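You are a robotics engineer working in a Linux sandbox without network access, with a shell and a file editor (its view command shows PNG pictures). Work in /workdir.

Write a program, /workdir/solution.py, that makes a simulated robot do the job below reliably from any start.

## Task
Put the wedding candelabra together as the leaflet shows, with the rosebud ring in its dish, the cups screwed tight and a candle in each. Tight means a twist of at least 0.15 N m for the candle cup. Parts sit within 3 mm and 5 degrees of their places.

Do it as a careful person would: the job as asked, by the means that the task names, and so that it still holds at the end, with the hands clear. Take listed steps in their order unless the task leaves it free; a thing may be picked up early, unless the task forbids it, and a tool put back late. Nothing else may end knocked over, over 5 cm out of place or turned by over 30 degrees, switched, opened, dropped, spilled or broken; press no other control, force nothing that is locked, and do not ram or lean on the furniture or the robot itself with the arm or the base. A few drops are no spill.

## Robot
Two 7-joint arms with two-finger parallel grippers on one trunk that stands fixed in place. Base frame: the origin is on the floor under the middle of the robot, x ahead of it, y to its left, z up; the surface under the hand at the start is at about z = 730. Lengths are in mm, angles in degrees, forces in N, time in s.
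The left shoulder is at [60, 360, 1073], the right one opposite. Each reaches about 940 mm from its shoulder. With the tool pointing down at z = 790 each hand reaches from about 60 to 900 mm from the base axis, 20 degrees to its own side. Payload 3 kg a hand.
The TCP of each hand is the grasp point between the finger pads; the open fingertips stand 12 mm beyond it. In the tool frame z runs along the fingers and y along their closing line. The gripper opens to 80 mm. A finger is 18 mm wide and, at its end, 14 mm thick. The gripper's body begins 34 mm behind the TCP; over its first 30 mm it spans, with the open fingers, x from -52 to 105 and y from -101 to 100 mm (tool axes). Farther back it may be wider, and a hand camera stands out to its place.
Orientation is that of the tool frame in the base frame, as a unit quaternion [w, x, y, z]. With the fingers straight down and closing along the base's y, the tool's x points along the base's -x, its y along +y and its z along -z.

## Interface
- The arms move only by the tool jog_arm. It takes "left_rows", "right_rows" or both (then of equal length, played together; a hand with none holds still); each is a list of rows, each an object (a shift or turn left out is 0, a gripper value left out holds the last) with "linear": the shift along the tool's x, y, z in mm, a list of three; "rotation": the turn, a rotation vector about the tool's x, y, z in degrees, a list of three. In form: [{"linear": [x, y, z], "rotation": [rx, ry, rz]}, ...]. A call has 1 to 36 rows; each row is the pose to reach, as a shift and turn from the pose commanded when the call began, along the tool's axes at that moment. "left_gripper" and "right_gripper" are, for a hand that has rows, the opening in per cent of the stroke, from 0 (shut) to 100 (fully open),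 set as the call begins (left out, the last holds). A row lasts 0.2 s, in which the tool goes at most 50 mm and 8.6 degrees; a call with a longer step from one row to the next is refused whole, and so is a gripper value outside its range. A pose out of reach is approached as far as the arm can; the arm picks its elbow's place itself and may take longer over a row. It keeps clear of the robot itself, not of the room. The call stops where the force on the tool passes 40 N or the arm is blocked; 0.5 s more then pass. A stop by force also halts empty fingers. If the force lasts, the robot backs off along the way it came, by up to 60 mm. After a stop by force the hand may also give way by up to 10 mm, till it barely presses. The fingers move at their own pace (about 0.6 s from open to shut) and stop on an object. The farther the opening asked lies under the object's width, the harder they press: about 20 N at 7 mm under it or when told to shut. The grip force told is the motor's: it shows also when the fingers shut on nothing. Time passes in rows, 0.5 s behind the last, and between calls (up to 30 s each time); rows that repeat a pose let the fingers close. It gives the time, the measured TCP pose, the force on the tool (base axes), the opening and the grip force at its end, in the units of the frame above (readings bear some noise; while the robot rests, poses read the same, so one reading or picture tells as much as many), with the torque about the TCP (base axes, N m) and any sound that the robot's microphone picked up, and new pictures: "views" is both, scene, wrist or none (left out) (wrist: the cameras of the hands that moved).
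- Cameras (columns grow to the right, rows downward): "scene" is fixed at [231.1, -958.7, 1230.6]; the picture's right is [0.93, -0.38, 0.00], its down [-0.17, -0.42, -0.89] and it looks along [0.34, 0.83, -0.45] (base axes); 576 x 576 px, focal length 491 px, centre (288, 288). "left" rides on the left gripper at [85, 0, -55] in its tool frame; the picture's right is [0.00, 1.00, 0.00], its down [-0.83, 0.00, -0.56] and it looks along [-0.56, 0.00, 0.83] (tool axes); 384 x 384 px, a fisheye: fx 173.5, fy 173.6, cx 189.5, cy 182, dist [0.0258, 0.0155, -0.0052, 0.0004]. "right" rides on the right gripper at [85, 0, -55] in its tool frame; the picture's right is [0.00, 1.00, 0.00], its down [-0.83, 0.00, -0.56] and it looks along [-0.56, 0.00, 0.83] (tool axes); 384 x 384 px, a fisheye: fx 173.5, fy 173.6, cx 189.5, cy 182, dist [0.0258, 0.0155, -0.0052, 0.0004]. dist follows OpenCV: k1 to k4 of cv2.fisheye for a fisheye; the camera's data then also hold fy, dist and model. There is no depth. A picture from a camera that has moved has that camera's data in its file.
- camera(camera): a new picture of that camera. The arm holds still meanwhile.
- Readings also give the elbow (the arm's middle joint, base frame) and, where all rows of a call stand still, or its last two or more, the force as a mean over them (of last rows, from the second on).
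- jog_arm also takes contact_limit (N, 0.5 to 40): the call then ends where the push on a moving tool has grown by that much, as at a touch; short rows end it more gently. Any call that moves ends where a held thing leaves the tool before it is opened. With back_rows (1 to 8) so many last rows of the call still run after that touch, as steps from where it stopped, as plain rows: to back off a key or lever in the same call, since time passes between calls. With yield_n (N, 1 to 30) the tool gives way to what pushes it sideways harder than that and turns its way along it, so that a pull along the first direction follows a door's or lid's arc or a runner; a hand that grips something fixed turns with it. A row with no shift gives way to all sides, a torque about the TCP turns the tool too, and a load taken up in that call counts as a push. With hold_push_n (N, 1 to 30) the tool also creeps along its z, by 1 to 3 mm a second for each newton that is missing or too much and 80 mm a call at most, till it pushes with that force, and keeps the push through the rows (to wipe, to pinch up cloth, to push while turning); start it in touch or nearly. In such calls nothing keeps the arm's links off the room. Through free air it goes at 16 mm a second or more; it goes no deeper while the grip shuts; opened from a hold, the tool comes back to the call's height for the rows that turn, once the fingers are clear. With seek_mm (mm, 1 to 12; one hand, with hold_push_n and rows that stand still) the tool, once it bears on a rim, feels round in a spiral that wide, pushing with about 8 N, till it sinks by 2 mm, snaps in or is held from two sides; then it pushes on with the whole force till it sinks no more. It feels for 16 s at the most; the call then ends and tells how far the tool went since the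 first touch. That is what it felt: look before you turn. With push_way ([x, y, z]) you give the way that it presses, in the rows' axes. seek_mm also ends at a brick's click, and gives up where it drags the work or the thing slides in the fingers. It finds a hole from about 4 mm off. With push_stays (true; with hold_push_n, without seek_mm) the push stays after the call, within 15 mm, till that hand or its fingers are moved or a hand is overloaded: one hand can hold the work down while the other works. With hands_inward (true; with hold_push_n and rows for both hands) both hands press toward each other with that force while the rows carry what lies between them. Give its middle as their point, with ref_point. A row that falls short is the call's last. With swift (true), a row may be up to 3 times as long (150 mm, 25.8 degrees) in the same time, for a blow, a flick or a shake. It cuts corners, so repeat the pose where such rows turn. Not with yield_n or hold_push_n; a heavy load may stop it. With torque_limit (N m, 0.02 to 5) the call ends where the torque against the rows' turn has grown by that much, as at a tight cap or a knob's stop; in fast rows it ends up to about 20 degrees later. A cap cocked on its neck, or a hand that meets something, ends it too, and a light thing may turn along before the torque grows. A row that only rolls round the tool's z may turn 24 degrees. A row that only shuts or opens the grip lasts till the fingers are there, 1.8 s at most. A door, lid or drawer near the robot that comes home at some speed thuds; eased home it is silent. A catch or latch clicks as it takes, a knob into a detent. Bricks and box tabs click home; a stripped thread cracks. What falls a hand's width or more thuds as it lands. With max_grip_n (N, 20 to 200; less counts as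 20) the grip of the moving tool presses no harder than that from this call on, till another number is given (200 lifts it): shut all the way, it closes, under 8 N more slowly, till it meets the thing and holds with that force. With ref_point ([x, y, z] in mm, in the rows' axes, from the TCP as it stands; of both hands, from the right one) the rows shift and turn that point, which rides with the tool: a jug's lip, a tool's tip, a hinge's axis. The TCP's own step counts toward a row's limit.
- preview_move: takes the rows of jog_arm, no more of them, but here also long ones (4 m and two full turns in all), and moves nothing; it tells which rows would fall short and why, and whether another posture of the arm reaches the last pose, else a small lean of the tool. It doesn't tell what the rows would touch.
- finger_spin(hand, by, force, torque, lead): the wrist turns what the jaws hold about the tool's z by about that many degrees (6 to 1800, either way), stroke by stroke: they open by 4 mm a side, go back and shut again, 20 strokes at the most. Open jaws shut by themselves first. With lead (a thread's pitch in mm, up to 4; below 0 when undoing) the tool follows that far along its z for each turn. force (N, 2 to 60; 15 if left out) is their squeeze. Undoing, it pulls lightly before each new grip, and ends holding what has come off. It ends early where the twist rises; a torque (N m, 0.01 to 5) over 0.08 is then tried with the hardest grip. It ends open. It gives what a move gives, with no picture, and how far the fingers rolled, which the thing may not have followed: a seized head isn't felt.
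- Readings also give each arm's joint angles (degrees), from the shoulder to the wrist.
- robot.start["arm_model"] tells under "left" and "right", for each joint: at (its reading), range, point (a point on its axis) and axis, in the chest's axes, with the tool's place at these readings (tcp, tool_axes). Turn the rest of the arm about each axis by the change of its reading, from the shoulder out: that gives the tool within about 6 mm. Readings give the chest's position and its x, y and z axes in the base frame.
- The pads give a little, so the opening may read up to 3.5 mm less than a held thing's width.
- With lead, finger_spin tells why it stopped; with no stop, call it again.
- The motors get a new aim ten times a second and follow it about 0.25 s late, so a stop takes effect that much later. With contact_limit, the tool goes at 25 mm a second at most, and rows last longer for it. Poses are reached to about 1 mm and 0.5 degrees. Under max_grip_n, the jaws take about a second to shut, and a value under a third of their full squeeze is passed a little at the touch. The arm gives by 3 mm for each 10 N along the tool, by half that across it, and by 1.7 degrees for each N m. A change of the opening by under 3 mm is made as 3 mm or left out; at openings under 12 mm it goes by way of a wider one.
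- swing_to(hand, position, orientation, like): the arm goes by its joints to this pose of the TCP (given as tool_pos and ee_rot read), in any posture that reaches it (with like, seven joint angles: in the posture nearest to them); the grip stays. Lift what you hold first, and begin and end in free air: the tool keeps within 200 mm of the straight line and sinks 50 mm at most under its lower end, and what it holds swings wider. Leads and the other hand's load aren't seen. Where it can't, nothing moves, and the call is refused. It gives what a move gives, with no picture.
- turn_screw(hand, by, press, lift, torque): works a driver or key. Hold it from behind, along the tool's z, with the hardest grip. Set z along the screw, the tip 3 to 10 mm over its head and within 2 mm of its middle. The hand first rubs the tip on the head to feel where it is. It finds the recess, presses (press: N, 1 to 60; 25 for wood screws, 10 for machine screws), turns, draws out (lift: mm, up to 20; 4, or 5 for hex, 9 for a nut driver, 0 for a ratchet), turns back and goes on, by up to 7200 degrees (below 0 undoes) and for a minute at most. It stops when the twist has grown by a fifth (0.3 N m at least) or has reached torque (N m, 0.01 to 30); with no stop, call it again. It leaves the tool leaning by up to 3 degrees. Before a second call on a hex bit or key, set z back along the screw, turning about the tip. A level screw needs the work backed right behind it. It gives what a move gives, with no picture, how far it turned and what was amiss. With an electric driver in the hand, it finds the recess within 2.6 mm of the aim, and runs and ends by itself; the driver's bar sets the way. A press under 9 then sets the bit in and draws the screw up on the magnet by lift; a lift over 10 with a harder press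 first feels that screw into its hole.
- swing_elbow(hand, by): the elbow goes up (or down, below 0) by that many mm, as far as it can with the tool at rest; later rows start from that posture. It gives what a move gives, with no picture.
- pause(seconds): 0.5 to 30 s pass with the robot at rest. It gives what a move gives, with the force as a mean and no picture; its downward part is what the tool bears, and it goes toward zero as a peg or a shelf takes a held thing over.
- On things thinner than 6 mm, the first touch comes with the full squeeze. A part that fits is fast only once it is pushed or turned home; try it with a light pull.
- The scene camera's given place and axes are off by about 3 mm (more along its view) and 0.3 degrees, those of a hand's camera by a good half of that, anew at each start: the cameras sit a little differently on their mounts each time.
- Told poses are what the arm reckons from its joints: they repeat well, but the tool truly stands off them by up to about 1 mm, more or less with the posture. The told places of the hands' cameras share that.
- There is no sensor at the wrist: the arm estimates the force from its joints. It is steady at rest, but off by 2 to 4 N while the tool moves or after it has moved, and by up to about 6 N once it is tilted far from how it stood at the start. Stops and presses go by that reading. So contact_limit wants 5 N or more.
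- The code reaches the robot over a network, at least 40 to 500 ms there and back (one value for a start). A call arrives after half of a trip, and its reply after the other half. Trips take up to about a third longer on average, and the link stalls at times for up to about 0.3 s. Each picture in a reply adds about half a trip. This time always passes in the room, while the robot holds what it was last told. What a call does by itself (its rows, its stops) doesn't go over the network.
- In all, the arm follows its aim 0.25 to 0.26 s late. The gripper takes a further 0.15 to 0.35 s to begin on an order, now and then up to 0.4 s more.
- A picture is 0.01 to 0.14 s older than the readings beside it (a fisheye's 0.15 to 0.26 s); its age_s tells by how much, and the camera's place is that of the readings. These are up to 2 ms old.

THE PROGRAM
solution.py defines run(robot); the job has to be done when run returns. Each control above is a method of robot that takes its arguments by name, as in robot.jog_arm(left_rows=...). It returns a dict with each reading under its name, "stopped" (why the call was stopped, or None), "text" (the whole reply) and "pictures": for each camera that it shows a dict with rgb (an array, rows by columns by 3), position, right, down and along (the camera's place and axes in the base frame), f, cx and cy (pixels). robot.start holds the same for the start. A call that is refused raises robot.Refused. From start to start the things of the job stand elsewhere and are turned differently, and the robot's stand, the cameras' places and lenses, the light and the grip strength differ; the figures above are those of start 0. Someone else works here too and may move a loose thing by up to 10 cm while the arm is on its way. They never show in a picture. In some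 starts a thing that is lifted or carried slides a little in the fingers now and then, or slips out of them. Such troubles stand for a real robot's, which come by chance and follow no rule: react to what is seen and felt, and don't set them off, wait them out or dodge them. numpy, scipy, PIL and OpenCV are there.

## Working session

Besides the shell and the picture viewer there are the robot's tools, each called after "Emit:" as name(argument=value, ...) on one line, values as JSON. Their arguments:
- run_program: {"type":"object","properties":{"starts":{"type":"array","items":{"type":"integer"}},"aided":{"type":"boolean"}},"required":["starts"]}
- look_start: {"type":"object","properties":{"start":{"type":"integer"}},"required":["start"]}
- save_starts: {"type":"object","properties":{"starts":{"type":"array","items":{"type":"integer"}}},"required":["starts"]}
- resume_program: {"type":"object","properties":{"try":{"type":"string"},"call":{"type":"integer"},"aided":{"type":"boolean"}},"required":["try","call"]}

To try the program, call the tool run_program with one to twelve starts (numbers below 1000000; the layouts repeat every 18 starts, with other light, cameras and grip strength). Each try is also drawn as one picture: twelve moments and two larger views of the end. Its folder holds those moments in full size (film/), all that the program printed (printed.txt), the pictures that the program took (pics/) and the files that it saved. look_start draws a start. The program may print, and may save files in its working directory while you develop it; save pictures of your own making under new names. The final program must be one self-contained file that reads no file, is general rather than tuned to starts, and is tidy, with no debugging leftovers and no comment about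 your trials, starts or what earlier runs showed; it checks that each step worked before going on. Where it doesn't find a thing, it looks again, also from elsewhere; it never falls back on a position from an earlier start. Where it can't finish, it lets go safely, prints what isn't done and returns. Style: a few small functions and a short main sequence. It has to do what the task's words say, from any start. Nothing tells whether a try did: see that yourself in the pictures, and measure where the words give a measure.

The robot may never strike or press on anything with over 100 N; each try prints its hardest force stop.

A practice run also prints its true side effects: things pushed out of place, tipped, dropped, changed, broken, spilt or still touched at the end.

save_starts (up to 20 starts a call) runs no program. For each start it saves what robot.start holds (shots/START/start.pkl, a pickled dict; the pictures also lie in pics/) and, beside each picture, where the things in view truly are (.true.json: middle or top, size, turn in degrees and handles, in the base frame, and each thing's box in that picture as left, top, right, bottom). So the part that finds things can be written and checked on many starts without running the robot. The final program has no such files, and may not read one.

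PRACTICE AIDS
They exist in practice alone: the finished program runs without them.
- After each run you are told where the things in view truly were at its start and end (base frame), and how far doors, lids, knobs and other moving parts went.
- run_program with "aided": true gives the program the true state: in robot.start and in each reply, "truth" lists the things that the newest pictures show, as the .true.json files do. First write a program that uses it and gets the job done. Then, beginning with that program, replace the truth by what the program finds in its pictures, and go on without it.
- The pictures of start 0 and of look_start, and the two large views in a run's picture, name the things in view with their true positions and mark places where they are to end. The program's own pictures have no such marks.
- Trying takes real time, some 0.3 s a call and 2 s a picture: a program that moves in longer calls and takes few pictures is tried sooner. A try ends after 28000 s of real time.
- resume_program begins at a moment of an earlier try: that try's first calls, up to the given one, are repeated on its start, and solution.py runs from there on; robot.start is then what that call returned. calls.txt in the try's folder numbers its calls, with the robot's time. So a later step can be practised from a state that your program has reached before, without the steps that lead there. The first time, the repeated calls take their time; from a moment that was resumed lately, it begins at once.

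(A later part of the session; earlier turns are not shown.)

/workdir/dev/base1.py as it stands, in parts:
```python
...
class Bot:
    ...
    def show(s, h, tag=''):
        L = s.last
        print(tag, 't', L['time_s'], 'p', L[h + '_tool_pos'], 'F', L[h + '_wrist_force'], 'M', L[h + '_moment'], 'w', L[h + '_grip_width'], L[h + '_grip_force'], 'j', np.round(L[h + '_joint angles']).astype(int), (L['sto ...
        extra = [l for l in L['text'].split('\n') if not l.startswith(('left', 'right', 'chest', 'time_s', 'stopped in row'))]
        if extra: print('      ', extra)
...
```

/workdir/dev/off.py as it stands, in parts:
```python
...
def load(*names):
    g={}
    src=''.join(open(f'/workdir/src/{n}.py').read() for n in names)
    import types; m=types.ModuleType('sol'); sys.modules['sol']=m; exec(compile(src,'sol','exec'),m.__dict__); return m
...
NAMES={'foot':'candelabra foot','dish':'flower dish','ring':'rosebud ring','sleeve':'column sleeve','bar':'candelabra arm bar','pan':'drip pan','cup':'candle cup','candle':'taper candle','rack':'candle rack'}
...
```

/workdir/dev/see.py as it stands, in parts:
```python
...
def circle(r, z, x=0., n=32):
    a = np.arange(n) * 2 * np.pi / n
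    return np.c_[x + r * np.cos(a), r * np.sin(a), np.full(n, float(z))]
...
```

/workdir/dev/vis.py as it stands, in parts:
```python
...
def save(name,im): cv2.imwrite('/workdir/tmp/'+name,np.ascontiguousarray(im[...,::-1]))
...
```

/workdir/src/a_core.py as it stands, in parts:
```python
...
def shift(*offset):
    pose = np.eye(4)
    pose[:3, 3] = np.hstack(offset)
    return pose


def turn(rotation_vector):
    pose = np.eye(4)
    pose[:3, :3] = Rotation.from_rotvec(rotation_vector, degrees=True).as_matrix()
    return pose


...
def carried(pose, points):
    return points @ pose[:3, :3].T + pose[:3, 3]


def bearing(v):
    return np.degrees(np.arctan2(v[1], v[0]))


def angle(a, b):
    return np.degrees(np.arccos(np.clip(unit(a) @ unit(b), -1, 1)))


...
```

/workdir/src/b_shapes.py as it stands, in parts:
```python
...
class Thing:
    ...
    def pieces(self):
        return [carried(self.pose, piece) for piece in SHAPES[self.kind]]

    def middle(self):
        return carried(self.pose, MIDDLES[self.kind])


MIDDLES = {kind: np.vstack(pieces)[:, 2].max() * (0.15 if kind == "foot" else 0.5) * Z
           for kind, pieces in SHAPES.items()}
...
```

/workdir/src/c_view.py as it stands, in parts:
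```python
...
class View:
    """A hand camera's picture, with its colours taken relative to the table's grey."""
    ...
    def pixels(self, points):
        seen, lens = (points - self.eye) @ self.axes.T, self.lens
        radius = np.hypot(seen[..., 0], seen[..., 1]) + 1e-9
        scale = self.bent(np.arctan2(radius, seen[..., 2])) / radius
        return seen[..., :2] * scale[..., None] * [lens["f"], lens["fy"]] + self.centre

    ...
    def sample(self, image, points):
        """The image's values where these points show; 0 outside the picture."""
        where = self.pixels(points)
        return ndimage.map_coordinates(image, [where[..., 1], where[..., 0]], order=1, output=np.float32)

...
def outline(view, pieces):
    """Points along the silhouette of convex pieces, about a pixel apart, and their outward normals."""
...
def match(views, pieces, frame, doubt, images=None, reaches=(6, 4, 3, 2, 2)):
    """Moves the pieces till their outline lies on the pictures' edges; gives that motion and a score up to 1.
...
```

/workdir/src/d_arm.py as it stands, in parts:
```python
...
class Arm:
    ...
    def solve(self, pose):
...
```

```bash
cd /workdir; cat > dev/runs.py <<'E'
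from off import *
m=load('a_core','b_shapes','c_view','d_arm','e_table','f_plan','g_job')
inv=np.linalg.inv; norm=np.linalg.norm
def log(d): return pickle.load(open(d+'/log.pkl','rb'))
def pic(L,v):
    p=dict(L['calls'][v['call']][2]['pictures'][v['side']]); p['rgb']=cv2.imdecode(p['rgb'],1); return p
def view(L,v): return m.View(pic(L,v),v['lens'],v['tool'],v['width'])
def tr(L,v): return L['calls'][v['call']][2].get('truth') or []
def mid(kind): return (55 if kind=='candle' else 59.5 if kind=='foot' else m.MIDDLES[kind][2])*m.Z
def true_of(L,v,kind,pose):
    c=m.carried(pose,mid(kind)); T=[u for u in tr(L,v) if u['name']==NAMES[kind]]
    if not T: return None,None
    u=min(T,key=lambda u:norm(c-u['centre'])); return u,np.array(u['centre'])-c
E
cat > tmp/a2.py <<'E'
import sys; sys.path.insert(0,'/workdir/dev')
from runs import *
for d in sorted(glob.glob('runs/021_start*'))+glob.glob('runs/019_start*'):
    L=log(d); last=None; n=0
    for v in L['views']:
        if not v['held']: last=None; continue
        kind,grip=v['held']; u,e=true_of(L,v,kind,v['tool']@inv(grip))
        if u is None: continue
        et=v['tool'][:3,:3].T@e
        if last is None: n+=1
        if (last is not None and norm(et-last)>2.3) or (last is None and norm(et)>3): print(d[5:],v['call'],v['tag'],kind,'tool',et.round(1),'was',None if last is None else last.round(1),'world',e.round(1),u['tilt'],v['width'])
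        last=et
    print(d,n,'carries; slips out',sum('left the tool' in (c[2].get('stopped') or '') for c in L['calls']))
E
python3 tmp/a2.py
```

```text
021_start0 250 overlook ring tool [ 0.3 -1.7 -1. ] was [ 1.7  0.7 -0.6] world [ 1.6 -0.9  0.9] 2 14.4
021_start0 279 sight_held sleeve tool [ 2.7  1.3 -0.2] was None world [-0.9  2.9  0.1] 1 26.4
runs/021_start0 7 carries; slips out 2
runs/021_start1 18 carries; slips out 0
021_start10 338 overlook cup tool [ 0.6  0.1 -0.2] was [-1.8  0.  -0.3] world [-0.3  0.4  0.2] 75 28.2
runs/021_start10 14 carries; slips out 0
runs/021_start11 3 carries; slips out 0
runs/021_start13 15 carries; slips out 0
021_start3 63 sight_held foot tool [ 2.  -0.5  2.4] was None world [-1.5  1.4 -2.5] 1 8.8
021_start3 306 sight_held cup tool [-3.   0.7  1.9] was None world [-3.5  0.5 -1. ] 90 28.3
runs/021_start3 14 carries; slips out 0
runs/021_start4 12 carries; slips out 0
021_start5 556 overlook candle tool [-0.3 -0.   5.4] was [-0.2 -0.2 -0.5] world [-0.2  0.2 -5.4] 1 18.5
runs/021_start5 15 carries; slips out 1
runs/021_start6 4 carries; slips out 0
runs/021_start7 9 carries; slips out 0
021_start8 217 overlook pan tool [-0.4  0.2  5.3] was [-0.8 -0.2  0.3] world [-0.2  0.3 -5.3] 1 47.4
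021_start8 351 sight_held pan tool [ 0.5 -1.1  1. ] was [ 0.1  0.4 -0.7] world [ 1.2 -0.2 -1. ] 0 47.6
021_start8 625 sight_held candle tool [-0.9 -0.4 13.9] was None world [  0.8   0.5 -13.9] 1 17.7
runs/021_start8 16 carries; slips out 1
021_start9 296 sight_held cup tool [-2.8 -1.1  0.6] was None world [3.  0.4 0.8] 90 28.4
runs/021_start9 11 carries; slips out 1
runs/019_start2 13 carries; slips out 0
runs/019_start11 0 carries; slips out 0
runs/019_start12 14 carries; slips out 1
```

```bash
cd /workdir; cat > dev/show.sh <<'E'
# show.sh run from to
awk -v a=$2 -v b=$3 '{n=substr($1,2)+0; if(n>=a&&n<=b)print}' /workdir/runs/$1/log.txt | sed 's/stopped in row [0-9]* ([a-z]* hand): //; s/the force on the tool changed.*/CONTACT/; s/the [a-z]* tool went since the first touch/went/; s/it sank and bears again.*/SANK/; s/; the commanded.*//; s/jog_arm //; s/contact_limit/c/; s/  */ /g' | cut -c1-${4:-170}
E
chmod +x dev/show.sh; dev/show.sh 021_start0 50 150; echo; dev/show.sh 021_start8 205 320 | grep -v "base\|survey"; echo; dev/show.sh 021_start8 612 680
```

```text
[52 56] survey [array([-0.5, 0.6, 2.8]), array([-0.5, 0.9, 0.9])] lacks [] []
[52 56] TAKE foot left [435. -95. 748.3] cost 0 pick [-104.5 0. ] place [ 410. -105. 834. -105. 0.]
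[61 76] seen [ 0.2 -1.3 0.2] ERR foot [-0.8 -0.3 1.1] tilt 0 yaw -65.0
[62 79] left ['c'] [435.3, -96.6, 834.1] F [1.0, 0.2, -0.3] w 33.4 []
[64 82] left [] [435.5, -96.5, 869.6] F [0.2, 0.3, 1.4] w 0.0 ['the held thing left the tool
[64 82] MISHAP the foot didn't come up: the held thing left the tool
[124 143] survey [array([-0.1, 0.6, 2.6]), array([-0.8, 1. , 1. ])] lacks [] []
[124 143] TAKE foot left [435.7 -94.8 748. ] cost 0 pick [-106.5 -0. ] place [ 410. -105. 834. -105. 0.]
[133 161] seen [ 0.5 -0. 0.4] ERR foot [0.2 1.1 1.1] tilt 0 yaw -88.0
[134 163] left ['c'] [436.4, -95.0, 834.6] F [1.5, 0.1, 1.5] w 33.8 []
[136 166] left [] [436.1, -95.5, 869.1] F [1.8, -0.4, 1.2] w 0.0 ['the held thing left the tool
[136 166] MISHAP the foot didn't come up: the held thing left the tool
[140 173] swing left True [-77.7 -41.5 34.4 152.2 24.1 65.9 -60.9] [-39. -34.3 -1.3 153.2 -0.9 60.9 -39.5]

[210 273] seen [-0.8 -0.9 0.8] ERR pan [-1.1 0.2 0.7] tilt 0 yaw -154.0
[211 275] right ['c'] [537.4, -34.6, 744.5] F [-0.7, 0.5, 1.7] w 63.9 []
[214 278] held 0.82 ERR pan [-0.2 -0.8 0.3] tilt 0 yaw -154.0 w 48.5 [ 26. 34. 8. 120. -9. 27. -53.]
[214 278] took 48.5 [ 26. 34. 8. 120. -9. 27. -53.]
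[222 284] held 0.65 ERR pan [-1.3 -1. 6.7] tilt 0 yaw -150.0 w 47.4 [ 36. 22. 18. 121. -10. 38. -44.]
[225 288] right ['c'] [408.2, 105.2, 860.4] F [-0.6, -0.5, -0.7] w 47.4 ['CONTACT
[226 294] right ['seek_mm'] [408.8, 106.2, 860.4] F [-1.3, -1.1, -1.0] w 47.4 ['went: [0.7, 1.1, 0.0]', 'SANK
[227 295] right ['c'] [409.1, 106.2, 860.4] F [-0.6, -0.6, -1.3] w 47.4 ['CONTACT
[228 301] right ['seek_mm'] [409.3, 104.8, 860.2] F [-0.2, 1.8, -1.2] w 47.4 ['went: [0.2, -1.4, 0.0]', 'SANK
[229 302] right ['c'] [409.4, 104.8, 860.2] F [0.0, 0.6, -0.8] w 47.4 ['CONTACT
[230 308] right ['seek_mm'] [409.1, 106.3, 860.4] F [0.2, -0.2, -1.2] w 47.4 ['went: [-0.4, 1.2, 0.0]', 'SANK
[231 309] right ['c'] [409.1, 106.3, 860.4] F [0.1, 0.0, -0.6] w 47.4 ['CONTACT
[232 316] right ['seek_mm'] [409.3, 104.8, 860.1] F [-0.2, 0.8, -0.9] w 47.4 ['went: [0.2, -1.3, 0.0]', 'SANK
[232 316] LOWERED pan False [ 1.9 -0.3 5.1]
[233 317] MISHAP the pan didn't go onto its seat
[239 324] right ['c'] [544.9, 0.9, 749.2] F [-1.3, 0.2, -0.2] w 47.4 ['CONTACT
[241 326] TAKE pan right [545. 0.6 735.9] cost 0 pick [108.9 -0. ] place [407.4 104.9 855.3 103.9 0. ]
[248 332] seen [-1.8 -0.9 0.5] ERR pan [-1.8 -0.3 0.3] tilt 0 yaw -145.0
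[249 334] right ['c'] [543.5, -0.3, 745.2] F [-0.3, -0.6, 0.5] w 64.4 []
[251 338] right [] [543.2, -0.0, 779.7] F [0.2, 0.7, -1.0] w 20.9 ['the held thing left the tool
[251 338] MISHAP the pan didn't come up: the held thing left the tool
[302 392] TAKE pan right [543.6 2.3 735.9] cost 0 pick [104. -0.] place [407.4 104.9 855.3 103.9 0. ]
[311 408] seen [-1.1 0.1 0.1] ERR pan [-1.5 0.5 0. ] tilt 0 yaw -148.0
[312 410] right ['c'] [543.0, 2.0, 743.9] F [1.4, -0.4, 1.5] w 63.9 []
[315 414] held 0.76 ERR pan [-0.4 0.7 0.2] tilt 1 yaw -149.0 w 47.6 [ 12. 40. 24. 113. -29. 34. -50.]
[315 414] took 47.6 [ 12. 40. 24. 113. -29. 34. -50.]

[612 1055] base 0.68 [ 0.4 -0.7 0. ] yaw 104.7 ERR foot [-1.2 -1.1 0.5] tilt 0 yaw -75.0 ERR candle [-1.4 -1.5 -0. ] tilt 0 yaw -45.0
[612 1055] TAKE candle right [ 754.9 -159.8 790.3] cost 0 pick [48.4 -0. ] place [384.9 175.4 945. 104.7 -0. ]
[622 1065] seen [-1.4 0.6 -0.2] ERR candle [-1.5 -0.2 -1. ] tilt 0 yaw -86.0
[623 1068] right ['c'] [752.9, -158.9, 824.2] F [1.0, -1.2, 0.0] w 38.4 []
[626 1070] held 0.38 ERR candle [-0.8 -0.5 13.9] tilt 1 yaw -87.0 w 17.7 [ 22. 45. -7. 83. 7. 52. -36.]
[626 1070] took 17.7 [ 22. 45. -7. 83. 7. 52. -36.]
[629 1074] base 0.90 [-1.2 0.7 0. ] yaw 104.6 ERR foot [-2.4 -0.4 0.5] tilt 0 yaw -75.0 ERR candle [-2.7 -0.9 -0. ] tilt 0 yaw -45.0
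[633 1077] held 0.50 ERR candle [-0.6 -0.5 14.6] tilt 1 yaw -30.0 w 17.7 [ 49. 19. 11. 107. -4. 55. -43.]
[636 1080] right ['c'] [385.1, 176.5, 959.3] F [-0.4, -2.1, 1.2] w 17.7 ['CONTACT
[637 1098] right ['seek_mm'] [383.3, 172.1, 958.0] F [6.7, 0.0, 8.4] w 17.9 ['went: [-1.7, -4.7, -1.1]']
[638 1099] right ['c'] [383.1, 172.7, 958.1] F [0.5, -0.4, 1.0] w 17.9 ['CONTACT
[639 1116] right ['seek_mm'] [377.5, 172.5, 957.7] F [7.8, -1.7, 7.8] w 17.9 ['went: [-5.7, -0.3, -0.5]']
[640 1117] right ['c'] [377.5, 173.4, 957.7] F [1.7, 0.0, 0.1] w 17.9 ['CONTACT
[641 1134] right ['seek_mm'] [372.3, 173.2, 957.0] F [7.2, -2.2, 7.2] w 17.9 ['went: [-5.6, -0.6, -0.6]']
[642 1135] right ['c'] [372.0, 174.3, 957.1] F [1.1, -1.1, 0.1] w 17.9 ['CONTACT
[643 1153] right ['seek_mm'] [364.6, 172.3, 956.8] F [8.3, -0.6, 8.0] w 17.9 ['went: [-7.2, -1.7, 0.0]']
[643 1153] LOWERED candle False [-19.3 -3.6 11.6]
[644 1154] MISHAP the candle didn't go onto its seat
[650 1163] right ['c'] [439.5, -164.5, 829.1] F [0.2, -1.2, -0.1] w 17.9 ['CONTACT
[652 1166] TAKE candle right [ 438.9 -164.7 790.3] cost 2 pick [93.4 -0. ] place [383.9 176.1 945. 104.6 0. ]
[655 1169] MISHAP the candle isn't where it was
[655 1169] TAKE candle right [ 755.9 -281. 790.2] cost 0 pick [37.1 0. ] place [383.9 176.1 945. 104.6 0. ]
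[663 1176] seen [ 1.2 2.6 -0.2] ERR candle [ 317.1 -118.4 7.1] tilt 0 yaw -39.0
[664 1179] right ['c'] [757.1, -278.4, 824.9] F [0.7, 0.1, 0.2] w 38.0 []
[667 1183] MISHAP the grip on the candle reads 0.0 mm
[667 1183] TAKE candle right [ 755.9 -281. 790.2] cost 0 pick [37.1 0. ] place [383.9 176.1 945. 104.6 0. ]
[675 1188] seen [1.4 2.9 0.4] ERR candle [ 317.3 -118.1 7.6] tilt 0 yaw -39.0
[676 1190] right ['c'] [757.6, -278.1, 823.6] F [0.5, -1.2, 0.2] w 38.0 []
[679 1194] MISHAP the grip on the candle reads 0.0 mm
[679 1194] TAKE candle right [ 755.9 -281. 790.2] cost 0 pick [37.1 0. ] place [383.9 176.1 945. 104.6 0. ]
```

```bash
cd /workdir; cat dev/vis.py; cat > tmp/a3.py <<'E'
import sys; sys.path.insert(0,'/workdir/dev')
from runs import *
L=log('runs/021_start8'); rows=[]; cur=[]
for v in L['views']:
    if not v['held']:
        if len(cur)==3: rows.append(cur)
        cur=[]; continue
    p=pic(L,v); im=cv2.resize(p['rgb'][130:330,90:290],(200,200)).copy(); V=view(L,v)
    kind,grip=v['held']
    for q in V.pixels(m.outline(V,m.Thing(kind,v['tool']@inv(grip)).pieces())[0][::4]): cv2.circle(im,(int(q[0]-90+.5),int(q[1]-130+.5)),0,(0,0,255),-1)
    cv2.putText(im,f"{kind} {v['call']}",(2,12),0,.4,(255,0,0),1); cur.append(im)
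rows=[rows[i] for i in (0,1,2,3,4,5,8,9,-3,-1)]
save('tmp/v.png',np.vstack([np.hstack(rows[i]+rows[i+1]) for i in range(0,10,2)])) if 0 else cv2.imwrite('tmp/v.png',np.vstack([np.hstack(rows[i]+rows[i+1]) for i in range(0,10,2)])[...,::-1])
E
python3 tmp/a3.py
```

```text
import numpy as np, cv2, pickle, glob, json
def project(pic, P):
    P=np.asarray(P,float)-pic['position']
    x,y,z=P@pic['right'],P@pic['down'],P@pic['along']
    if pic.get('model')=='fisheye':
        r=np.hypot(x,y); th=np.arctan2(r,z); k=pic['dist']; t2=th*th
        s=th*(1+t2*(k[0]+t2*(k[1]+t2*(k[2]+t2*k[3]))))/np.maximum(r,1e-9)
        return np.stack([pic['cx']+pic['f']*x*s,pic['cy']+pic['fy']*y*s],-1)
    return np.stack([pic['cx']+pic['f']*x/z,pic['cy']+pic['f']*y/z],-1)
def ortho(pic, c, ex, ey, w, h, res):
    u=(np.arange(int(w/res))+.5)*res-w/2; v=(np.arange(int(h/res))+.5)*res-h/2
    P=np.array(c,float)+u[None,:,None]*np.array(ex,float)+v[:,None,None]*np.array(ey,float)
    m=project(pic,P).astype(np.float32)
    return cv2.remap(pic['rgb'],m[...,0],m[...,1],cv2.INTER_CUBIC)
def facing(pic,c,size,n=600,up=(0,0,1)):
    d=np.array(c,float)-pic['position']; d/=np.linalg.norm(d)
    ex=np.cross(d,up); ex/=np.linalg.norm(ex); ey=np.cross(d,ex)
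    return ortho(pic,c,ex,ey,size,size,size/n)[:n,:n]
def bright(im,g=1.0):
    return np.clip(255*(im/255.)**g*1.3,0,255).astype(np.uint8)
def save(name,im): cv2.imwrite('/workdir/tmp/'+name,np.ascontiguousarray(im[...,::-1]))
def grid(ims,n):
    H=max(i.shape[0] for i in ims);W=max(i.shape[1] for i in ims)
    ims=[np.pad(i,((0,H-i.shape[0]),(0,W-i.shape[1]),(0,0))) for i in ims]
    ims=ims+[ims[0]*0]*(-len(ims)%n)
    return np.vstack([np.hstack(ims[i:i+n]) for i in range(0,len(ims),n)])
def ruled(im,size,off=(0,0),step=5,lab=10):
    im=im.copy(); n=im.shape[0]; k=n/size
    for v in np.arange(-200,1300,step):
        x=int((v-off[0]+size/2)*k); y=int((off[1]-v+size/2)*k)
        L=14 if v%lab==0 else 6
        if 0<=x<n:
            cv2.line(im,(x,0),(x,L),(255,0,0))
            if v%lab==0: cv2.putText(im,str(v),(x-8,28),0,.4,(255,0,0))
        if 0<=y<n:
            cv2.line(im,(0,y),(L,y),(255,0,0))
            if v%lab==0: cv2.putText(im,str(v),(16,y+4),0,.4,(255,0,0))
    for u in np.arange(-200,1300,lab):
        for v in np.arange(-200,1300,lab):
            x=int((u-off[0]+size/2)*k); y=int((off[1]-v+size/2)*k)
            if 0<=x<n and 0<=y<n: cv2.circle(im,(x,y),1,(255,0,255),-1)
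    return im
def side(pic,c,size,n=700,off=None,**kw):
    d=np.array(c,float)-pic['position']; d[2]=0; d/=np.linalg.norm(d)
    im=ortho(pic,c,np.cross(d,[0,0,1]),[0,0,-1],size,size,size/n)[:n,:n]
    return ruled(bright(im,.8),size,(0,c[2]-730) if off is None else off,**kw)
```

View /workdir/tmp/v.png

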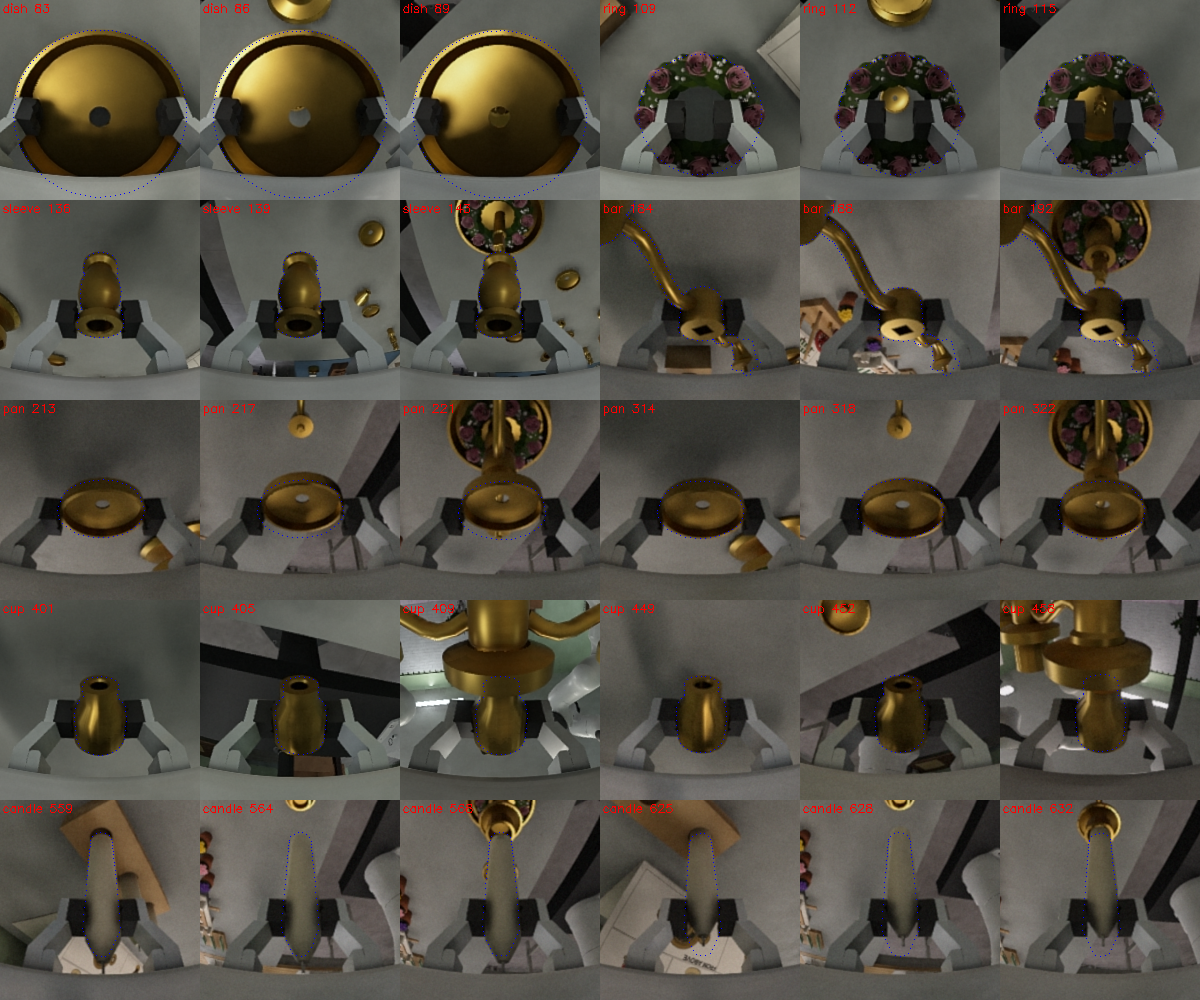

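```bash
cd /workdir; cat > tmp/a4.py <<'E'
import sys; sys.path.insert(0,'/workdir/dev')
from runs import *
for d in sorted(glob.glob('runs/021_start*'))+glob.glob('runs/019_start*2'):
    L=log(d); V=L['views']
    for i,v in enumerate(V):
        if v['held'] and v['held'][0]=='ring' and not V[i+1]['held']:
            g=lambda v,n:[np.array(u['centre'][:2]) for u in tr(L,v) if u['name']==NAMES[n]][0]
            R=v['tool'][:2,:2]; R=R/norm(R,axis=0); w=V[i+1]
            c=[c for c in L['calls'][v['call']:w['call']] if c[1].get(v['side']+'_gripper')==12.5]
            if not c: print(d,'no drop'); continue
            r=c[0][2]; tp=np.array(r[v['side']+'_tool_pos'])
            ring=m.Thing('ring',[p for k,p in w['mounted'] if k=='ring'][0]); base=w['mounted'][0][1]
            W=view(L,w); mo,sc=m.match([W],ring.pieces(),ring.pose,(4,4,0,0,0,0))
            allp=[q for k,p in w['mounted'] if k!='ring' for q in m.Thing(k,p).pieces()]; mb,sb=m.match([W],allp,base,(4,4,0,0,0,0))
            print(d[5:],v['side'],'before',(g(v,'ring')-g(v,'foot'))@R,'after',(g(w,'ring')-g(w,'foot'))@R,'dish',(g(w,'dish')-g(w,'foot'))@R,'tool',((tp[:2]-g(w,'foot'))@R),tp[2],r[v['side']+'_grip_width'],v['width'],'seen',(mo-mb)[:2,3]@R,round(sc,2))
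E
python3 tmp/a4.py; dev/show.sh 021_start6 100 150 | grep -v base; dev/show.sh 021_start7 95 135 | grep -v base
```

```text
021_start0 right before [ 2.12 -2.13] after [ 0.71 -0.71] dish [-0.71  0.71] tool [1.06 1.48] 809.0 12.9 14.6 seen [-0.91  2.37] 0.25
021_start1 left before [0.97 0.25] after [ 1.22 -0.72] dish [-0.97 -0.25] tool [0.7  0.08] 808.0 13.1 14.7 seen [-0.32 -0.44] 0.01
021_start10 left before [ 0.86 -0.5 ] after [ 0.36 -1.37] dish [0. 0.] tool [ 0.96 -0.33] 808.7 13.0 15.2 seen [0.04 0.19] 0.0
021_start11 left before [0. 0.] after [0.03 2.  ] dish [0. 0.] tool [1.   0.09] 807.3 13.0 15.5 seen [ 1.87 -0.98] 0.19
021_start13 left before [0.   1.41] after [0.71 0.71] dish [-0.71  0.71] tool [0.42 0.99] 806.8 12.9 15.5 seen [-0.02 -0.01] 0.0
021_start3 left before [-0.49  1.94] after [0.73 1.22] dish [0. 0.] tool [-1.17  0.53] 808.0 12.7 14.6 seen [ 0.39 -1.61] 0.27
021_start4 left before [ 1. -2.] after [2.   0.99] dish [ 1. -0.] tool [2.8  0.09] 808.5 12.9 15.9 seen [-3.9  -0.52] 0.24
021_start5 left before [ 0.86 -0.5 ] after [ 0.86 -0.5 ] dish [-0.5  -0.86] tool [ 1.65 -0.15] 808.2 12.7 14.3 seen [10.48 -5.05] 0.27
runs/021_start6 no drop
021_start6 left before [ 0.99 -1.  ] after [1.01 1.  ] dish [-1.  0.] tool [-1.4  -0.39] 808.3 13.0 15.0 seen [11.58  0.48] 0.32
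021_start7 left before [-2.  0.] after [0. 0.] dish [0. 0.] tool [ 1.3 -0.6] 809.1 12.8 14.4 seen [-0.16 -0.2 ] 0.03
021_start8 left before [2.83 0.03] after [2.83 0.03] dish [-0.71  0.7 ] tool [2.4  0.45] 808.4 12.9 16.3 seen [-0.42  0.5 ] 0.02
021_start9 left before [-0.32  1.38] after [0. 0.] dish [0. 0.] tool [-0.58  0.01] 809.6 12.8 14.8 seen [3.01 0.32] 0.22
019_start2 left before [1.42 1.42] after [ 0.7 -0.7] dish [0. 0.] tool [ 0.63 -0.63] 810.0 12.9 15.2 seen [-0.21  0.03] 0.0
019_start12 left before [1.41 0.01] after [0.7  0.71] dish [-0.7  -0.71] tool [1.27 0.29] 808.6 12.9 14.6 seen [-0.4  -1.11] 0.06
[100 136] TAKE ring left [560.1 -13.6 741.6] cost 33 pick [-135.7 42. ] place [408.6 -47.1 797.5 -90. 42. ]
[109 148] seen [-0.8 0.3 -0. ] ERR ring [ 0.3 -0.3 -0.4] tilt 0 yaw -103.0
[110 151] left ['c'] [559.7, -13.2, 762.1] F [-1.8, -0.2, -1.0] w 0.0 []
[113 158] held 0.40 ERR ring [ 0.1 -0.4 -1. ] tilt 1 yaw -103.0 w 14.5 [ 10. 50. 42. 104. -84. 73. -40.]
[113 158] took 14.5 [ 10. 50. 42. 104. -84. 73. -40.]
[122 170] held 0.38 ERR ring [-0.1 -0.4 -1. ] tilt 1 yaw -56.0 w 14.7 [ 12. 48. 56. 98. -49. 101. -5.]
[126 176] left ['c'] [407.1, -43.5, 842.3] F [2.8, -0.7, -1.7] w 14.7 ['CONTACT
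[128 177] left ['c'] [407.3, -44.8, 841.5] F [2.5, -1.0, -1.9] w 14.7 ['CONTACT
[130 179] left ['c'] [406.9, -44.0, 843.7] F [3.5, -1.1, -0.3] w 14.7 ['CONTACT
[132 181] left ['c'] [406.9, -45.2, 833.8] F [1.5, -0.7, 2.5] w 14.7 ['CONTACT
[134 183] left ['c'] [407.0, -43.5, 834.9] F [0.4, -1.1, 1.7] w 14.7 ['CONTACT
[134 183] LOWERED ring False [ 1.5 1. 36.9]
[135 185] MISHAP the ring didn't go onto its seat
[141 191] left ['c'] [561.2, 29.8, 763.5] F [-1.0, -1.3, -0.2] w 14.7 ['CONTACT
[143 194] TAKE ring left [561.3 30.1 741.6] cost 30 pick [-120.7 42. ] place [ 405.5 -44.3 797.5 -180. 42. ]
[96 126] TAKE ring left [711.8 235. 741.5] cost 33 pick [-108.3 42. ] place [438.8 -4. 797.5 -90. 42. ]
[106 140] seen [-7.6 -0.2 -0. ] ERR ring [68.2 52.8 -0.5] tilt 0 yaw -143.0
[107 143] left ['c'] [704.7, 235.1, 762.2] F [-2.4, 2.0, 1.7] w 0.0 []
[110 146] MISHAP the grip on the ring reads 40.0 mm
[110 146] TAKE ring left [711.8 235. 741.5] cost 33 pick [-108.3 42. ] place [438.8 -4. 797.5 -90. 42. ]
[117 158] MISHAP the ring isn't where it was
```

```bash
cd /workdir; dev/show.sh 021_start6 60 170 | grep "base\|LOWER\|TAKE"; cat > tmp/a5.py <<'E'
import sys; sys.path.insert(0,'/workdir/dev')
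from runs import *
for d in ['runs/021_start1','runs/021_start8','runs/021_start0']:
    L=log(d); V=L['views']; last=None; out=[]
    for i,v in enumerate(V):
        g=lambda n:[np.array(u['centre']) for u in tr(L,v) if u['name']==NAMES[n]]
        if g('ring') and g('foot') and any(k=='ring' for k,p in v['mounted']):
            e=(g('ring')[0]-g('foot')[0])[:2]
            if last is None or norm(e-last)>1.2: out.append((v['call'],v['mounted'][-1][0],e.tolist())); last=e
    print(d,out)
E
python3 tmp/a5.py; grep -h " base " runs/021_start*/log.txt | python3 -c "
import sys,re,collections,numpy as np
D=collections.defaultdict(list)
for l in sys.stdin:
    m=re.search(r'base (\S+) .*? ERR foot \[(.*?)\].*ERR (\w+) \[(.*?)\]',l)
    if m: D[m[3]].append([float(m[1])]+list(map(float,m[2].split()))[:2]+list(map(float,m[4].split()))[:2])
for k,v in D.items():
    v=np.array(v); e=np.linalg.norm(v[:,1:3],axis=1); print(k,len(v),'score min %.2f'%v[:,0].min(),'mean',v[:,1:].mean(0).round(1),'sd',v[:,1:].std(0).round(1),'max',e.max().round(1))
"
```

```text
[72 90] TAKE dish left [632.9 138.9 737.8] cost 27 pick [-106.9 42. ] place [ 410. -44.2 781. -105. 42. ]
[89 121] base 0.90 [-0.4 -0.5 0. ] yaw 0.0 ERR foot [-0.4 -0.7 0.5] tilt 0 yaw -180.0 ERR foot [-0.4 -0.7 0.5] tilt 0 yaw -180.0
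[95 131] LOWERED dish True [ 0.1 0.5 -0. ]
[100 136] base 1.00 [-1. -2.4 0. ] yaw 0.0 ERR foot [-1.4 -3.1 0.5] tilt 0 yaw -180.0 ERR dish [-1.4 -3.1 0. ] tilt 0 yaw 55.0
[100 136] TAKE ring left [560.1 -13.6 741.6] cost 33 pick [-135.7 42. ] place [408.6 -47.1 797.5 -90. 42. ]
[118 166] base 0.88 [-3.1 2.8 0. ] yaw 0.0 ERR foot [-4.5 -0.3 0.5] tilt 0 yaw -180.0 ERR dish [-4.5 -0.3 0. ] tilt 0 yaw 55.0
[134 183] LOWERED ring False [ 1.5 1. 36.9]
[143 194] TAKE ring left [561.3 30.1 741.6] cost 30 pick [-120.7 42. ] place [ 405.5 -44.3 797.5 -180. 42. ]
[160 220] base 0.95 [4.2 0.8 0. ] yaw 0.0 ERR foot [-0.3 0.5 0.5] tilt 0 yaw -180.0 ERR dish [0.7 0.5 0. ] tilt 0 yaw 55.0
[168 230] LOWERED ring True [-0.1 -0.1 10. ]
runs/021_start1 [(123, 'ring', [-1.0, 1.0]), (394, 'cup', [-4.0, 1.0]), (411, 'cup', [-3.0, 0.0]), (542, 'cup', [-4.0, 1.0])]
runs/021_start8 [(125, 'ring', [-2.0, 2.0])]
runs/021_start0 [(265, 'ring', [0.0, -1.0])]
foot 12 score min 0.85 mean [ 0.3 -0.2  0.3 -0.2] sd [0.7 1.  0.7 1. ] max 2.7
dish 25 score min 0.87 mean [-0.6 -0.2 -0.4 -0. ] sd [1.2 1.2 1.2 1.1] max 4.5
ring 22 score min 0.98 mean [-0.4 -0.2  0.1 -0.3] sd [0.9 0.8 1.6 1.4] max 2.8
sleeve 30 score min 0.77 mean [-0.4 -0.1 -0.4 -0.2] sd [1.1 0.9 1.1 1.1] max 2.8
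bar 21 score min 0.82 mean [-0.6 -0.1 -0.6 -0.2] sd [1.3 0.9 1.1 0.9] max 3.0
pan 62 score min 0.69 mean [-0.4 -0.1 -0.2 -0.1] sd [1.4 0.9 1.3 0.7] max 3.2
cup 49 score min 0.74 mean [-0.8 -0.1 -0.8 -0.1] sd [1.1 0.9 1.1 0.9] max 3.1
candle 21 score min 0.67 mean [-1.3  0.  -0.7 -0.2] sd [0.9 1.1 0.8 1.1] max 3.1
```

```bash
cd /workdir; cat > tmp/a6.py <<'E'
import sys; sys.path.insert(0,'/workdir/dev')
from runs import *
for d in sorted(glob.glob('runs/021_start*')):
    L=log(d); V=L['views']; D=[]; E=[]
    for i,v in enumerate(V):
        c=L['calls'][v['call']][2]; n,k,p=L['calls'][v['call']-1]; s=v['side']
        if n!='jog_arm': continue
        age=c['pictures'][s].get('age_s')
        D.append([norm(np.array(c[s+'_tool_pos'])-p[s+'_tool_pos']),c['time_s']-p['time_s'],age])
        if v['tag']=='overlook' and i+1<len(V):
            u,e=true_of(L,v,'foot',V[i+1]['mounted'][0][1])
            if u is not None:
                yaw=m.bearing(-v['tool'][:3,0]); R=m.turn(yaw*m.Z)[:2,:2]
                if not v['held'] or 1: E.append([s=='left',*(-e[:2]@R),*(-e[:2])])
    D=np.array(D); E=np.array(E); print(d[5:],'moved',np.percentile(D[:,0],[50,90,100]),'dt',D[:,1].mean().round(2),'age',D[:,2].mean().round(2),end=' ')
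    for l in (1,0):
        e=E[E[:,0]==l]
        if len(e)>2: print('| n',len(e),'hand',e[:,1:3].mean(0).round(1),e[:,1:3].std(0).round(1),end='')
    print()
E
python3 tmp/a6.py
```

```text
Traceback (most recent call last):
  File "/workdir/tmp/a6.py", line 9, in <module>
    D.append([norm(np.array(c[s+'_tool_pos'])-p[s+'_tool_pos']),c['time_s']-p['time_s'],age])
                            ~^^^^^^^^^^^^^^^
KeyError: 'left_tool_pos'
```

```bash
cd /workdir; python3 - <<'E'
import sys; sys.path.insert(0,'/workdir/dev')
from runs import *
L=log('runs/021_start6'); v=L['views'][20]; c=L['calls'][v['call']][2]
print({k:(x if k not in('truth','pictures') else '') for k,x in c.items()}); print({k:x for k,x in c['pictures'][v['side']].items() if k!='rgb'})
E
sed -i "s/norm(np.array(c\[s+'_tool_pos'\])-p\[s+'_tool_pos'\]),c\['time_s'\]-p\['time_s'\]/norm(c['pictures'][s]['position']-m.carried(v['tool'],m.CAMERA)),0/" tmp/a6.py; python3 tmp/a6.py
```

```text
{'stopped': None, 'text': 'taken', 'taken': '', 'truth': '', 'pictures': ''}
{'position': array([641.4, 165.6, 881.3]), 'right': array([ 0.96, -0.29, -0.  ]), 'down': array([-0.29, -0.95, -0.13]), 'along': array([ 0.03,  0.13, -0.99]), 'f': 173.5, 'cx': 189.5, 'cy': 182.0, 'fy': 173.6, 'dist': array([ 0.03,  0.02, -0.01,  0.  ]), 'model': 'fisheye', 'age_s': 0.234}
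021_start0 moved [0.8  1.34 1.66] dt 0.0 age 0.17 | n 3 hand [ 1.1 -0.6] [0.7 0.3]| n 10 hand [-0.8  0. ] [0.6 0.4]
021_start1 moved [0.74 1.3  1.89] dt 0.0 age 0.2 | n 15 hand [ 0.1 -0.1] [0.6 0.3]| n 15 hand [0.7 1.7] [0.7 0.2]
021_start10 moved [0.8  1.45 2.2 ] dt 0.0 age 0.21 | n 13 hand [-0.3  0.6] [0.6 0.5]| n 16 hand [0.4 0.7] [0.5 0.8]
021_start11 moved [0.88 1.4  1.63] dt 0.0 age 0.21 | n 3 hand [-0.8 -0.6] [0.5 0.1]
021_start13 moved [0.94 1.4  1.79] dt 0.0 age 0.19 | n 14 hand [0.3 0.1] [0.4 0.6]| n 16 hand [1.7 0.9] [1.4 0.7]
021_start3 moved [1.1  1.44 2.3 ] dt 0.0 age 0.22 | n 9 hand [1.1 0.5] [0.7 0.4]| n 12 hand [-0.1 -1.7] [0.6 1.2]
021_start4 moved [0.68 1.09 1.45] dt 0.0 age 0.22 | n 9 hand [-0.8 -1.1] [0.4 0.6]| n 4 hand [-0.7  0.5] [0.6 0.4]
021_start5 moved [0.9 1.3 1.7] dt 0.0 age 0.17 | n 11 hand [ 0.3 -0.4] [0.7 0.6]| n 16 hand [-0.5 -0.2] [0.6 0.7]
021_start6 moved [0.63 0.95 2.42] dt 0.0 age 0.22 | n 4 hand [-0.1 -0.1] [2.8 0.5]
021_start7 moved [0.77 1.22 1.85] dt 0.0 age 0.21 | n 9 hand [-0.9 -1.3] [0.8 0.3]| n 7 hand [-1.   0.5] [0.8 0.7]
021_start8 moved [0.82 1.31 2.2 ] dt 0.0 age 0.18 | n 12 hand [0.3 0.5] [0.7 0.4]| n 18 hand [-0.4  1.9] [0.4 0.5]
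021_start9 moved [0.96 1.46 2.19] dt 0.0 age 0.22 | n 9 hand [ 0.3 -0.1] [0.7 0.9]| n 11 hand [-0.1  1.9] [1.4 0.3]
```

```bash
cd /workdir; cat > tmp/a7.py <<'E'
import sys; sys.path.insert(0,'/workdir/dev')
from runs import *
from multiprocessing import Pool
def mk(L,v,C):
    p=pic(L,v); T=v['tool']@C@inv(v['tool'])
    p['position']=m.carried(T,p['position'])
    for k in('right','down','along'): p[k]=T[:3,:3]@p[k]
    return m.View(p,np.zeros(3),v['tool'],v['width'])
def one(d):
    L=log(d); V=L['views']; S=[]
    for v in V:
        if v['tag']!='survey': break
        S.append(v)
    things=[m.Thing(k,p) for k,p in V[len(S)]['loose'] if k not in('candle','ring')]
    lens={v['side']:v['lens'] for v in V[len(S):][::-1]}; lens.setdefault('left',np.zeros(3)); lens.setdefault('right',np.zeros(3))
    rows=[]
    for v in S:
        W=mk(L,v,m.shift(lens[v['side']]))
        for j,t in enumerate(things):
            P=t.middle()
            if m.angle(W.eye-P,m.Z)>50 or W.sample(W.open,P[None])[0]<.9: continue
            mo,sc=m.match([W],t.pieces(),m.shift(P),(4,4,0,0,0,0),reaches=(4,3,2,2))
            if sc>.6: rows.append((v['side'],j,t.kind,P,W.eye,v['tool'],mo[:2,3],sc))
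    over=[]
    for i,v in enumerate(V[:-1]):
        if v['tag']=='overlook' and np.allclose(v['lens'],lens[v['side']]):
            base=V[i+1]['mounted'][0][1]; u,e=true_of(L,v,'foot',base)
            if u is not None: over.append((v['side'],base[:3,3]+60*m.Z,m.carried(v['tool'],m.CAMERA),v['tool'],-e[:2]))
    return d,len(things),rows,over
if __name__=='__main__':
    pickle.dump(Pool(2).map(one,sorted(glob.glob('runs/021_start*'))),open('tmp/ba.pkl','wb'))
E
time python3 tmp/a7.py; cat > tmp/a8.py <<'E'
import pickle,numpy as np
np.set_printoptions(precision=2,suppress=True,linewidth=200)
def J(P,eye,tool):
    R=tool[:3,:3]; ray=P-eye
    v=np.c_[R, np.radians(np.cross(R.T,P-tool[:3,3])).T]
    return -(v-np.outer(ray,v[2])/ray[2])[:2]
D=pickle.load(open('tmp/ba.pkl','rb'))
for st,sr in ((.01,.001),(.01,.15),(.01,.3),(.3,.15),(.3,.3),(.7,.3),(.7,.001),(1.5,.3)):
  A0=[];A1=[]
  for d,n,rows,over in D:
    A=np.zeros((2*len(rows),12+2*n)); b=np.zeros(2*len(rows))
    for i,(s,j,k,P,eye,tool,o,sc) in enumerate(rows):
        h=6*(s=='right'); A[2*i:2*i+2,h:h+6]=J(P,eye,tool); A[2*i:2*i+2,12+2*j:14+2*j]=np.eye(2); b[2*i:2*i+2]=o
    pr=np.r_[[st]*3,[sr]*3,[st]*3,[sr]*3,[5]*2*n]; sd=1.2
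    x=np.linalg.solve(A.T@A/sd**2+np.diag(1/pr**2),A.T@b/sd**2)
    e0=np.array([o[4] for o in over]); e1=np.array([o[4]-J(*o[1:4])@x[6*(o[0]=='right'):][:6] for o in over]); A0+=list(e0); A1+=list(e1)
    if (st,sr)==(.3,.3): print(d[5:],len(rows),'res',(b-A@x).std().round(2),x[:12],np.sqrt((e0**2).mean()).round(2),np.sqrt((e1**2).mean()).round(2))
  print(st,sr,np.sqrt((np.array(A0)**2).mean()).round(2),np.sqrt((np.array(A1)**2).mean()).round(2),np.mean(A1,0))
E
python3 tmp/a8.py
```

```text
0.01 0.001 1.19 1.19 [-0.6   0.03]
0.01 0.15 1.19 1.08 [-0.59  0.  ]
0.01 0.3 1.19 1.08 [-0.59  0.  ]
0.3 0.15 1.19 1.08 [-0.59  0.06]
021_start0 76 res 0.91 [-0.04  0.13  0.06 -0.12  0.02 -0.01 -0.41 -0.03  0.48  0.04 -0.18  0.25] nan nan
021_start1 76 res 0.48 [ 0.08  0.06 -0.2   0.16  0.    0.09  0.06  0.23 -0.01  0.07  0.17 -0.31] 1.08 0.86
021_start10 77 res 0.61 [ 0.05  0.14 -0.19  0.03 -0.07 -0.02  0.05  0.01  0.05  0.05  0.07  0.12] 0.82 0.8
021_start11 77 res 0.71 [-0.12  0.1   0.16  0.07 -0.09  0.2   0.34 -0.21 -0.58  0.03  0.05  0.26] 0.83 0.6
021_start13 81 res 0.69 [ 0.08  0.2  -0.28  0.04  0.24  0.14  0.14  0.07  0.11 -0.04  0.24  0.02] 1.33 1.21
021_start3 77 res 0.82 [-0.16  0.12  0.31  0.14  0.24  0.04 -0.47  0.3   0.64 -0.06  0.01 -0.02] 1.37 1.14
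021_start4 82 res 0.58 [ 0.01  0.13 -0.13 -0.03  0.02  0.03 -0.14  0.01  0.27  0.13 -0.1   0.03] 1.0 0.88
021_start5 84 res 0.9 [-0.23  0.12  0.22  0.06  0.02 -0.03 -0.17 -0.01  0.13  0.01  0.01  0.2 ] nan nan
021_start6 73 res 0.97 [-0.16  0.    0.24  0.06  0.05 -0.08 -0.53  0.21  0.58  0.03  0.27  0.29] 2.04 2.09
021_start7 83 res 0.97 [-0.08  0.21  0.    0.09  0.05 -0.03 -0.29 -0.07 -0.14  0.08 -0.02  0.25] 1.55 1.41
021_start8 80 res 0.8 [-0.05  0.01  0.09  0.19  0.03  0.1  -0.28  0.15 -0.19  0.13 -0.06 -0.14] 0.94 0.69
021_start9 72 res 0.85 [-0.04  0.25  0.08  0.2  -0.02  0.14 -0.02  0.12  0.35  0.02  0.12 -0.03] 1.39 1.4
0.3 0.3 1.19 1.08 [-0.58  0.06]
0.7 0.3 1.19 1.11 [-0.56  0.1 ]
0.7 0.001 1.19 1.19 [-0.78  0.11]
1.5 0.3 1.19 1.14 [-0.53  0.12]
real	0m4.983s
user	0m8.843s
sys	0m0.407s
/workdir/tmp/a8.py:17: RuntimeWarning: Mean of empty slice.
  if (st,sr)==(.3,.3): print(d[5:],len(rows),'res',(b-A@x).std().round(2),x[:12],np.sqrt((e0**2).mean()).round(2),np.sqrt((e1**2).mean()).round(2))
numpy/_core/_methods.py:144: RuntimeWarning: invalid value encountered in scalar divide
  ret = ret.dtype.type(ret / rcount)
```

```bash
cd /workdir; dev/show.sh 021_start1 360 412 150; echo; dev/show.sh 021_start1 140 260 150| grep -B6 -A3 MISHAP | head -40
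```

```text
[360 620] PREVIEW right hand would fall short: row 33 (row 33: joint 7 at its end (1 is at the shoulder); short by 4.0 mm and 92.0 degrees; another po
[360 620] MISHAP the right hand has no clear way
[364 630] right ['c'] [508.6, -185.7, 747.6] F [-2.9, -0.1, 3.4] w 28.2 ['CONTACT
[366 633] TAKE cup right [ 502.1 -184.1 744.4] cost 28 pick [-13.2 45. ] place [410.7 -1.3 871.5 141.9 -45. ]
[373 641] seen [-0.9 -1.7 0.1] ERR cup [-0.8 -0.9 -0.5] tilt 90 yaw 77.0
[374 644] right ['c'] [507.8, -187.8, 746.8] F [-2.2, 0.6, 4.1] w 44.2 []
[377 648] held 0.78 ERR cup [-0.6 -0.2 -0.3] tilt 90 yaw 76.0 w 28.2 [ 20. 40. -7. 108. 24. 77. 12.]
[377 648] took 28.2 [ 20. 40. -7. 108. 24. 77. 12.]
[381 656] base 0.97 [-0. -1.2 -0. ] yaw 37.7 ERR foot [-2.4 -0.9 0.5] tilt 0 yaw -142.0 ERR pan [-1.7 -0.1 -0. ] tilt 0 yaw -83.0
[385 661] held 0.79 ERR cup [-0.6 0.2 -0.5] tilt 0 yaw -45.0 w 28.2 [ 29. 18. 4. 126. 46. 63. -141.]
[388 666] right ['c'] [409.2, -1.8, 873.2] F [-1.7, 0.6, 2.7] w 28.2 ['CONTACT
[389 673] right ['seek_mm'] [411.7, -0.9, 870.9] F [-0.8, 1.3, 1.3] w 28.5 ['went: [2.4, 1.0, -2.2]', 'SANK
[390 674] right ['c'] [411.8, -0.9, 870.9] F [-0.9, 0.9, 1.5] w 28.5 ['CONTACT
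[390 674] LOWERED cup True [ 1.8 1.1 -0.5]
[395 680] base 0.94 [ 0.1 0.3 -0. ] yaw 38.0 ERR foot [-2.3 -0.6 0.5] tilt 0 yaw -142.0 ERR cup [-2.3 -0.6 -0.5] tilt 0 yaw -46.0
[398 685] base 0.98 [0.5 2. 0. ] yaw 37.9 ERR foot [-1.8 1.4 0.5] tilt 0 yaw -142.0 ERR cup [-1.8 1.4 -0.5] tilt 0 yaw -46.0
[402 691] right ['c'] [409.4, 1.6, 873.7] F [-0.1, 0.3, 2.0] w 44.5 []
[403 722] finger_spin right [] [410.5, 0.1, 873.1] F [1.0, 0.4, 1.8] w 44.5 ['fingers rolled: 400.0', 'strokes: 4']
[404 724] right ['c'] [410.0, 1.5, 872.2] F [0.5, 0.2, 1.3] w 44.5 []
[405 755] finger_spin right [] [410.7, 0.4, 871.4] F [0.4, 1.4, 1.3] w 44.8 ['fingers rolled: 400.0', 'strokes: 4']
[406 757] right ['c'] [409.8, 0.9, 871.5] F [-0.5, 0.0, 1.3] w 44.8 []
[407 786] finger_spin right [] [410.7, 0.3, 870.5] F [0.4, 0.4, 0.9] w 44.2 ['fingers rolled: 282.0', 'strokes: 4', 'stopped: the twist at the wrist r
[409 788] TAKE cup right [ 625.4 -356.5 744.4] cost 24 pick [58. 15.] place [347.9 -48.2 871.5 97.9 -75. ]

[197 356] right ['c'] [410.3, -0.3, 836.1] F [3.4, -0.1, -0.8] w 25.0 ['CONTACT
[197 356] LOWERED bar True [ 1.1 -0.6 -0.1]
[202 361] base 0.91 [-0.2 0.1 0. ] yaw 37.7 ERR foot [-1.9 0.8 0.5] tilt 0 yaw -142.0 ERR bar [-0.9 0.8 0. ] tilt 0 yaw 38.0
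[202 361] TAKE pan right [ 578. -114. 736.] cost 1 pick [57.9 -0. ] place [409.1 0.8 855.2 52.7 0. ]
[209 374] seen [0.1 0.7 0.6] ERR pan [-58. 1.8 0.5] tilt 0 yaw 155.0
[210 377] right ['c'] [578.5, -113.4, 750.0] F [-0.3, -1.0, 4.1] w 64.0 ['CONTACT
[211 378] MISHAP the hand met something on its way to the pan
[211 378] TAKE pan right [ 578. -114. 736.] cost 1 pick [57.9 -0. ] place [409.1 0.8 855.2 52.7 0. ]
[214 381] MISHAP the pan isn't where it was
[214 381] TAKE pan right [ 635.3 -114.3 736. ] cost 0 pick [30.3 0. ] place [409.1 0.8 855.2 52.7 0. ]
[221 391] seen [ 0.4 -0.1 0.7] ERR pan [-0.2 0.7 0.7] tilt 0 yaw 155.0
[222 394] right ['c'] [635.7, -113.3, 745.1] F [-0.3, 0.6, 1.6] w 64.0 []
```

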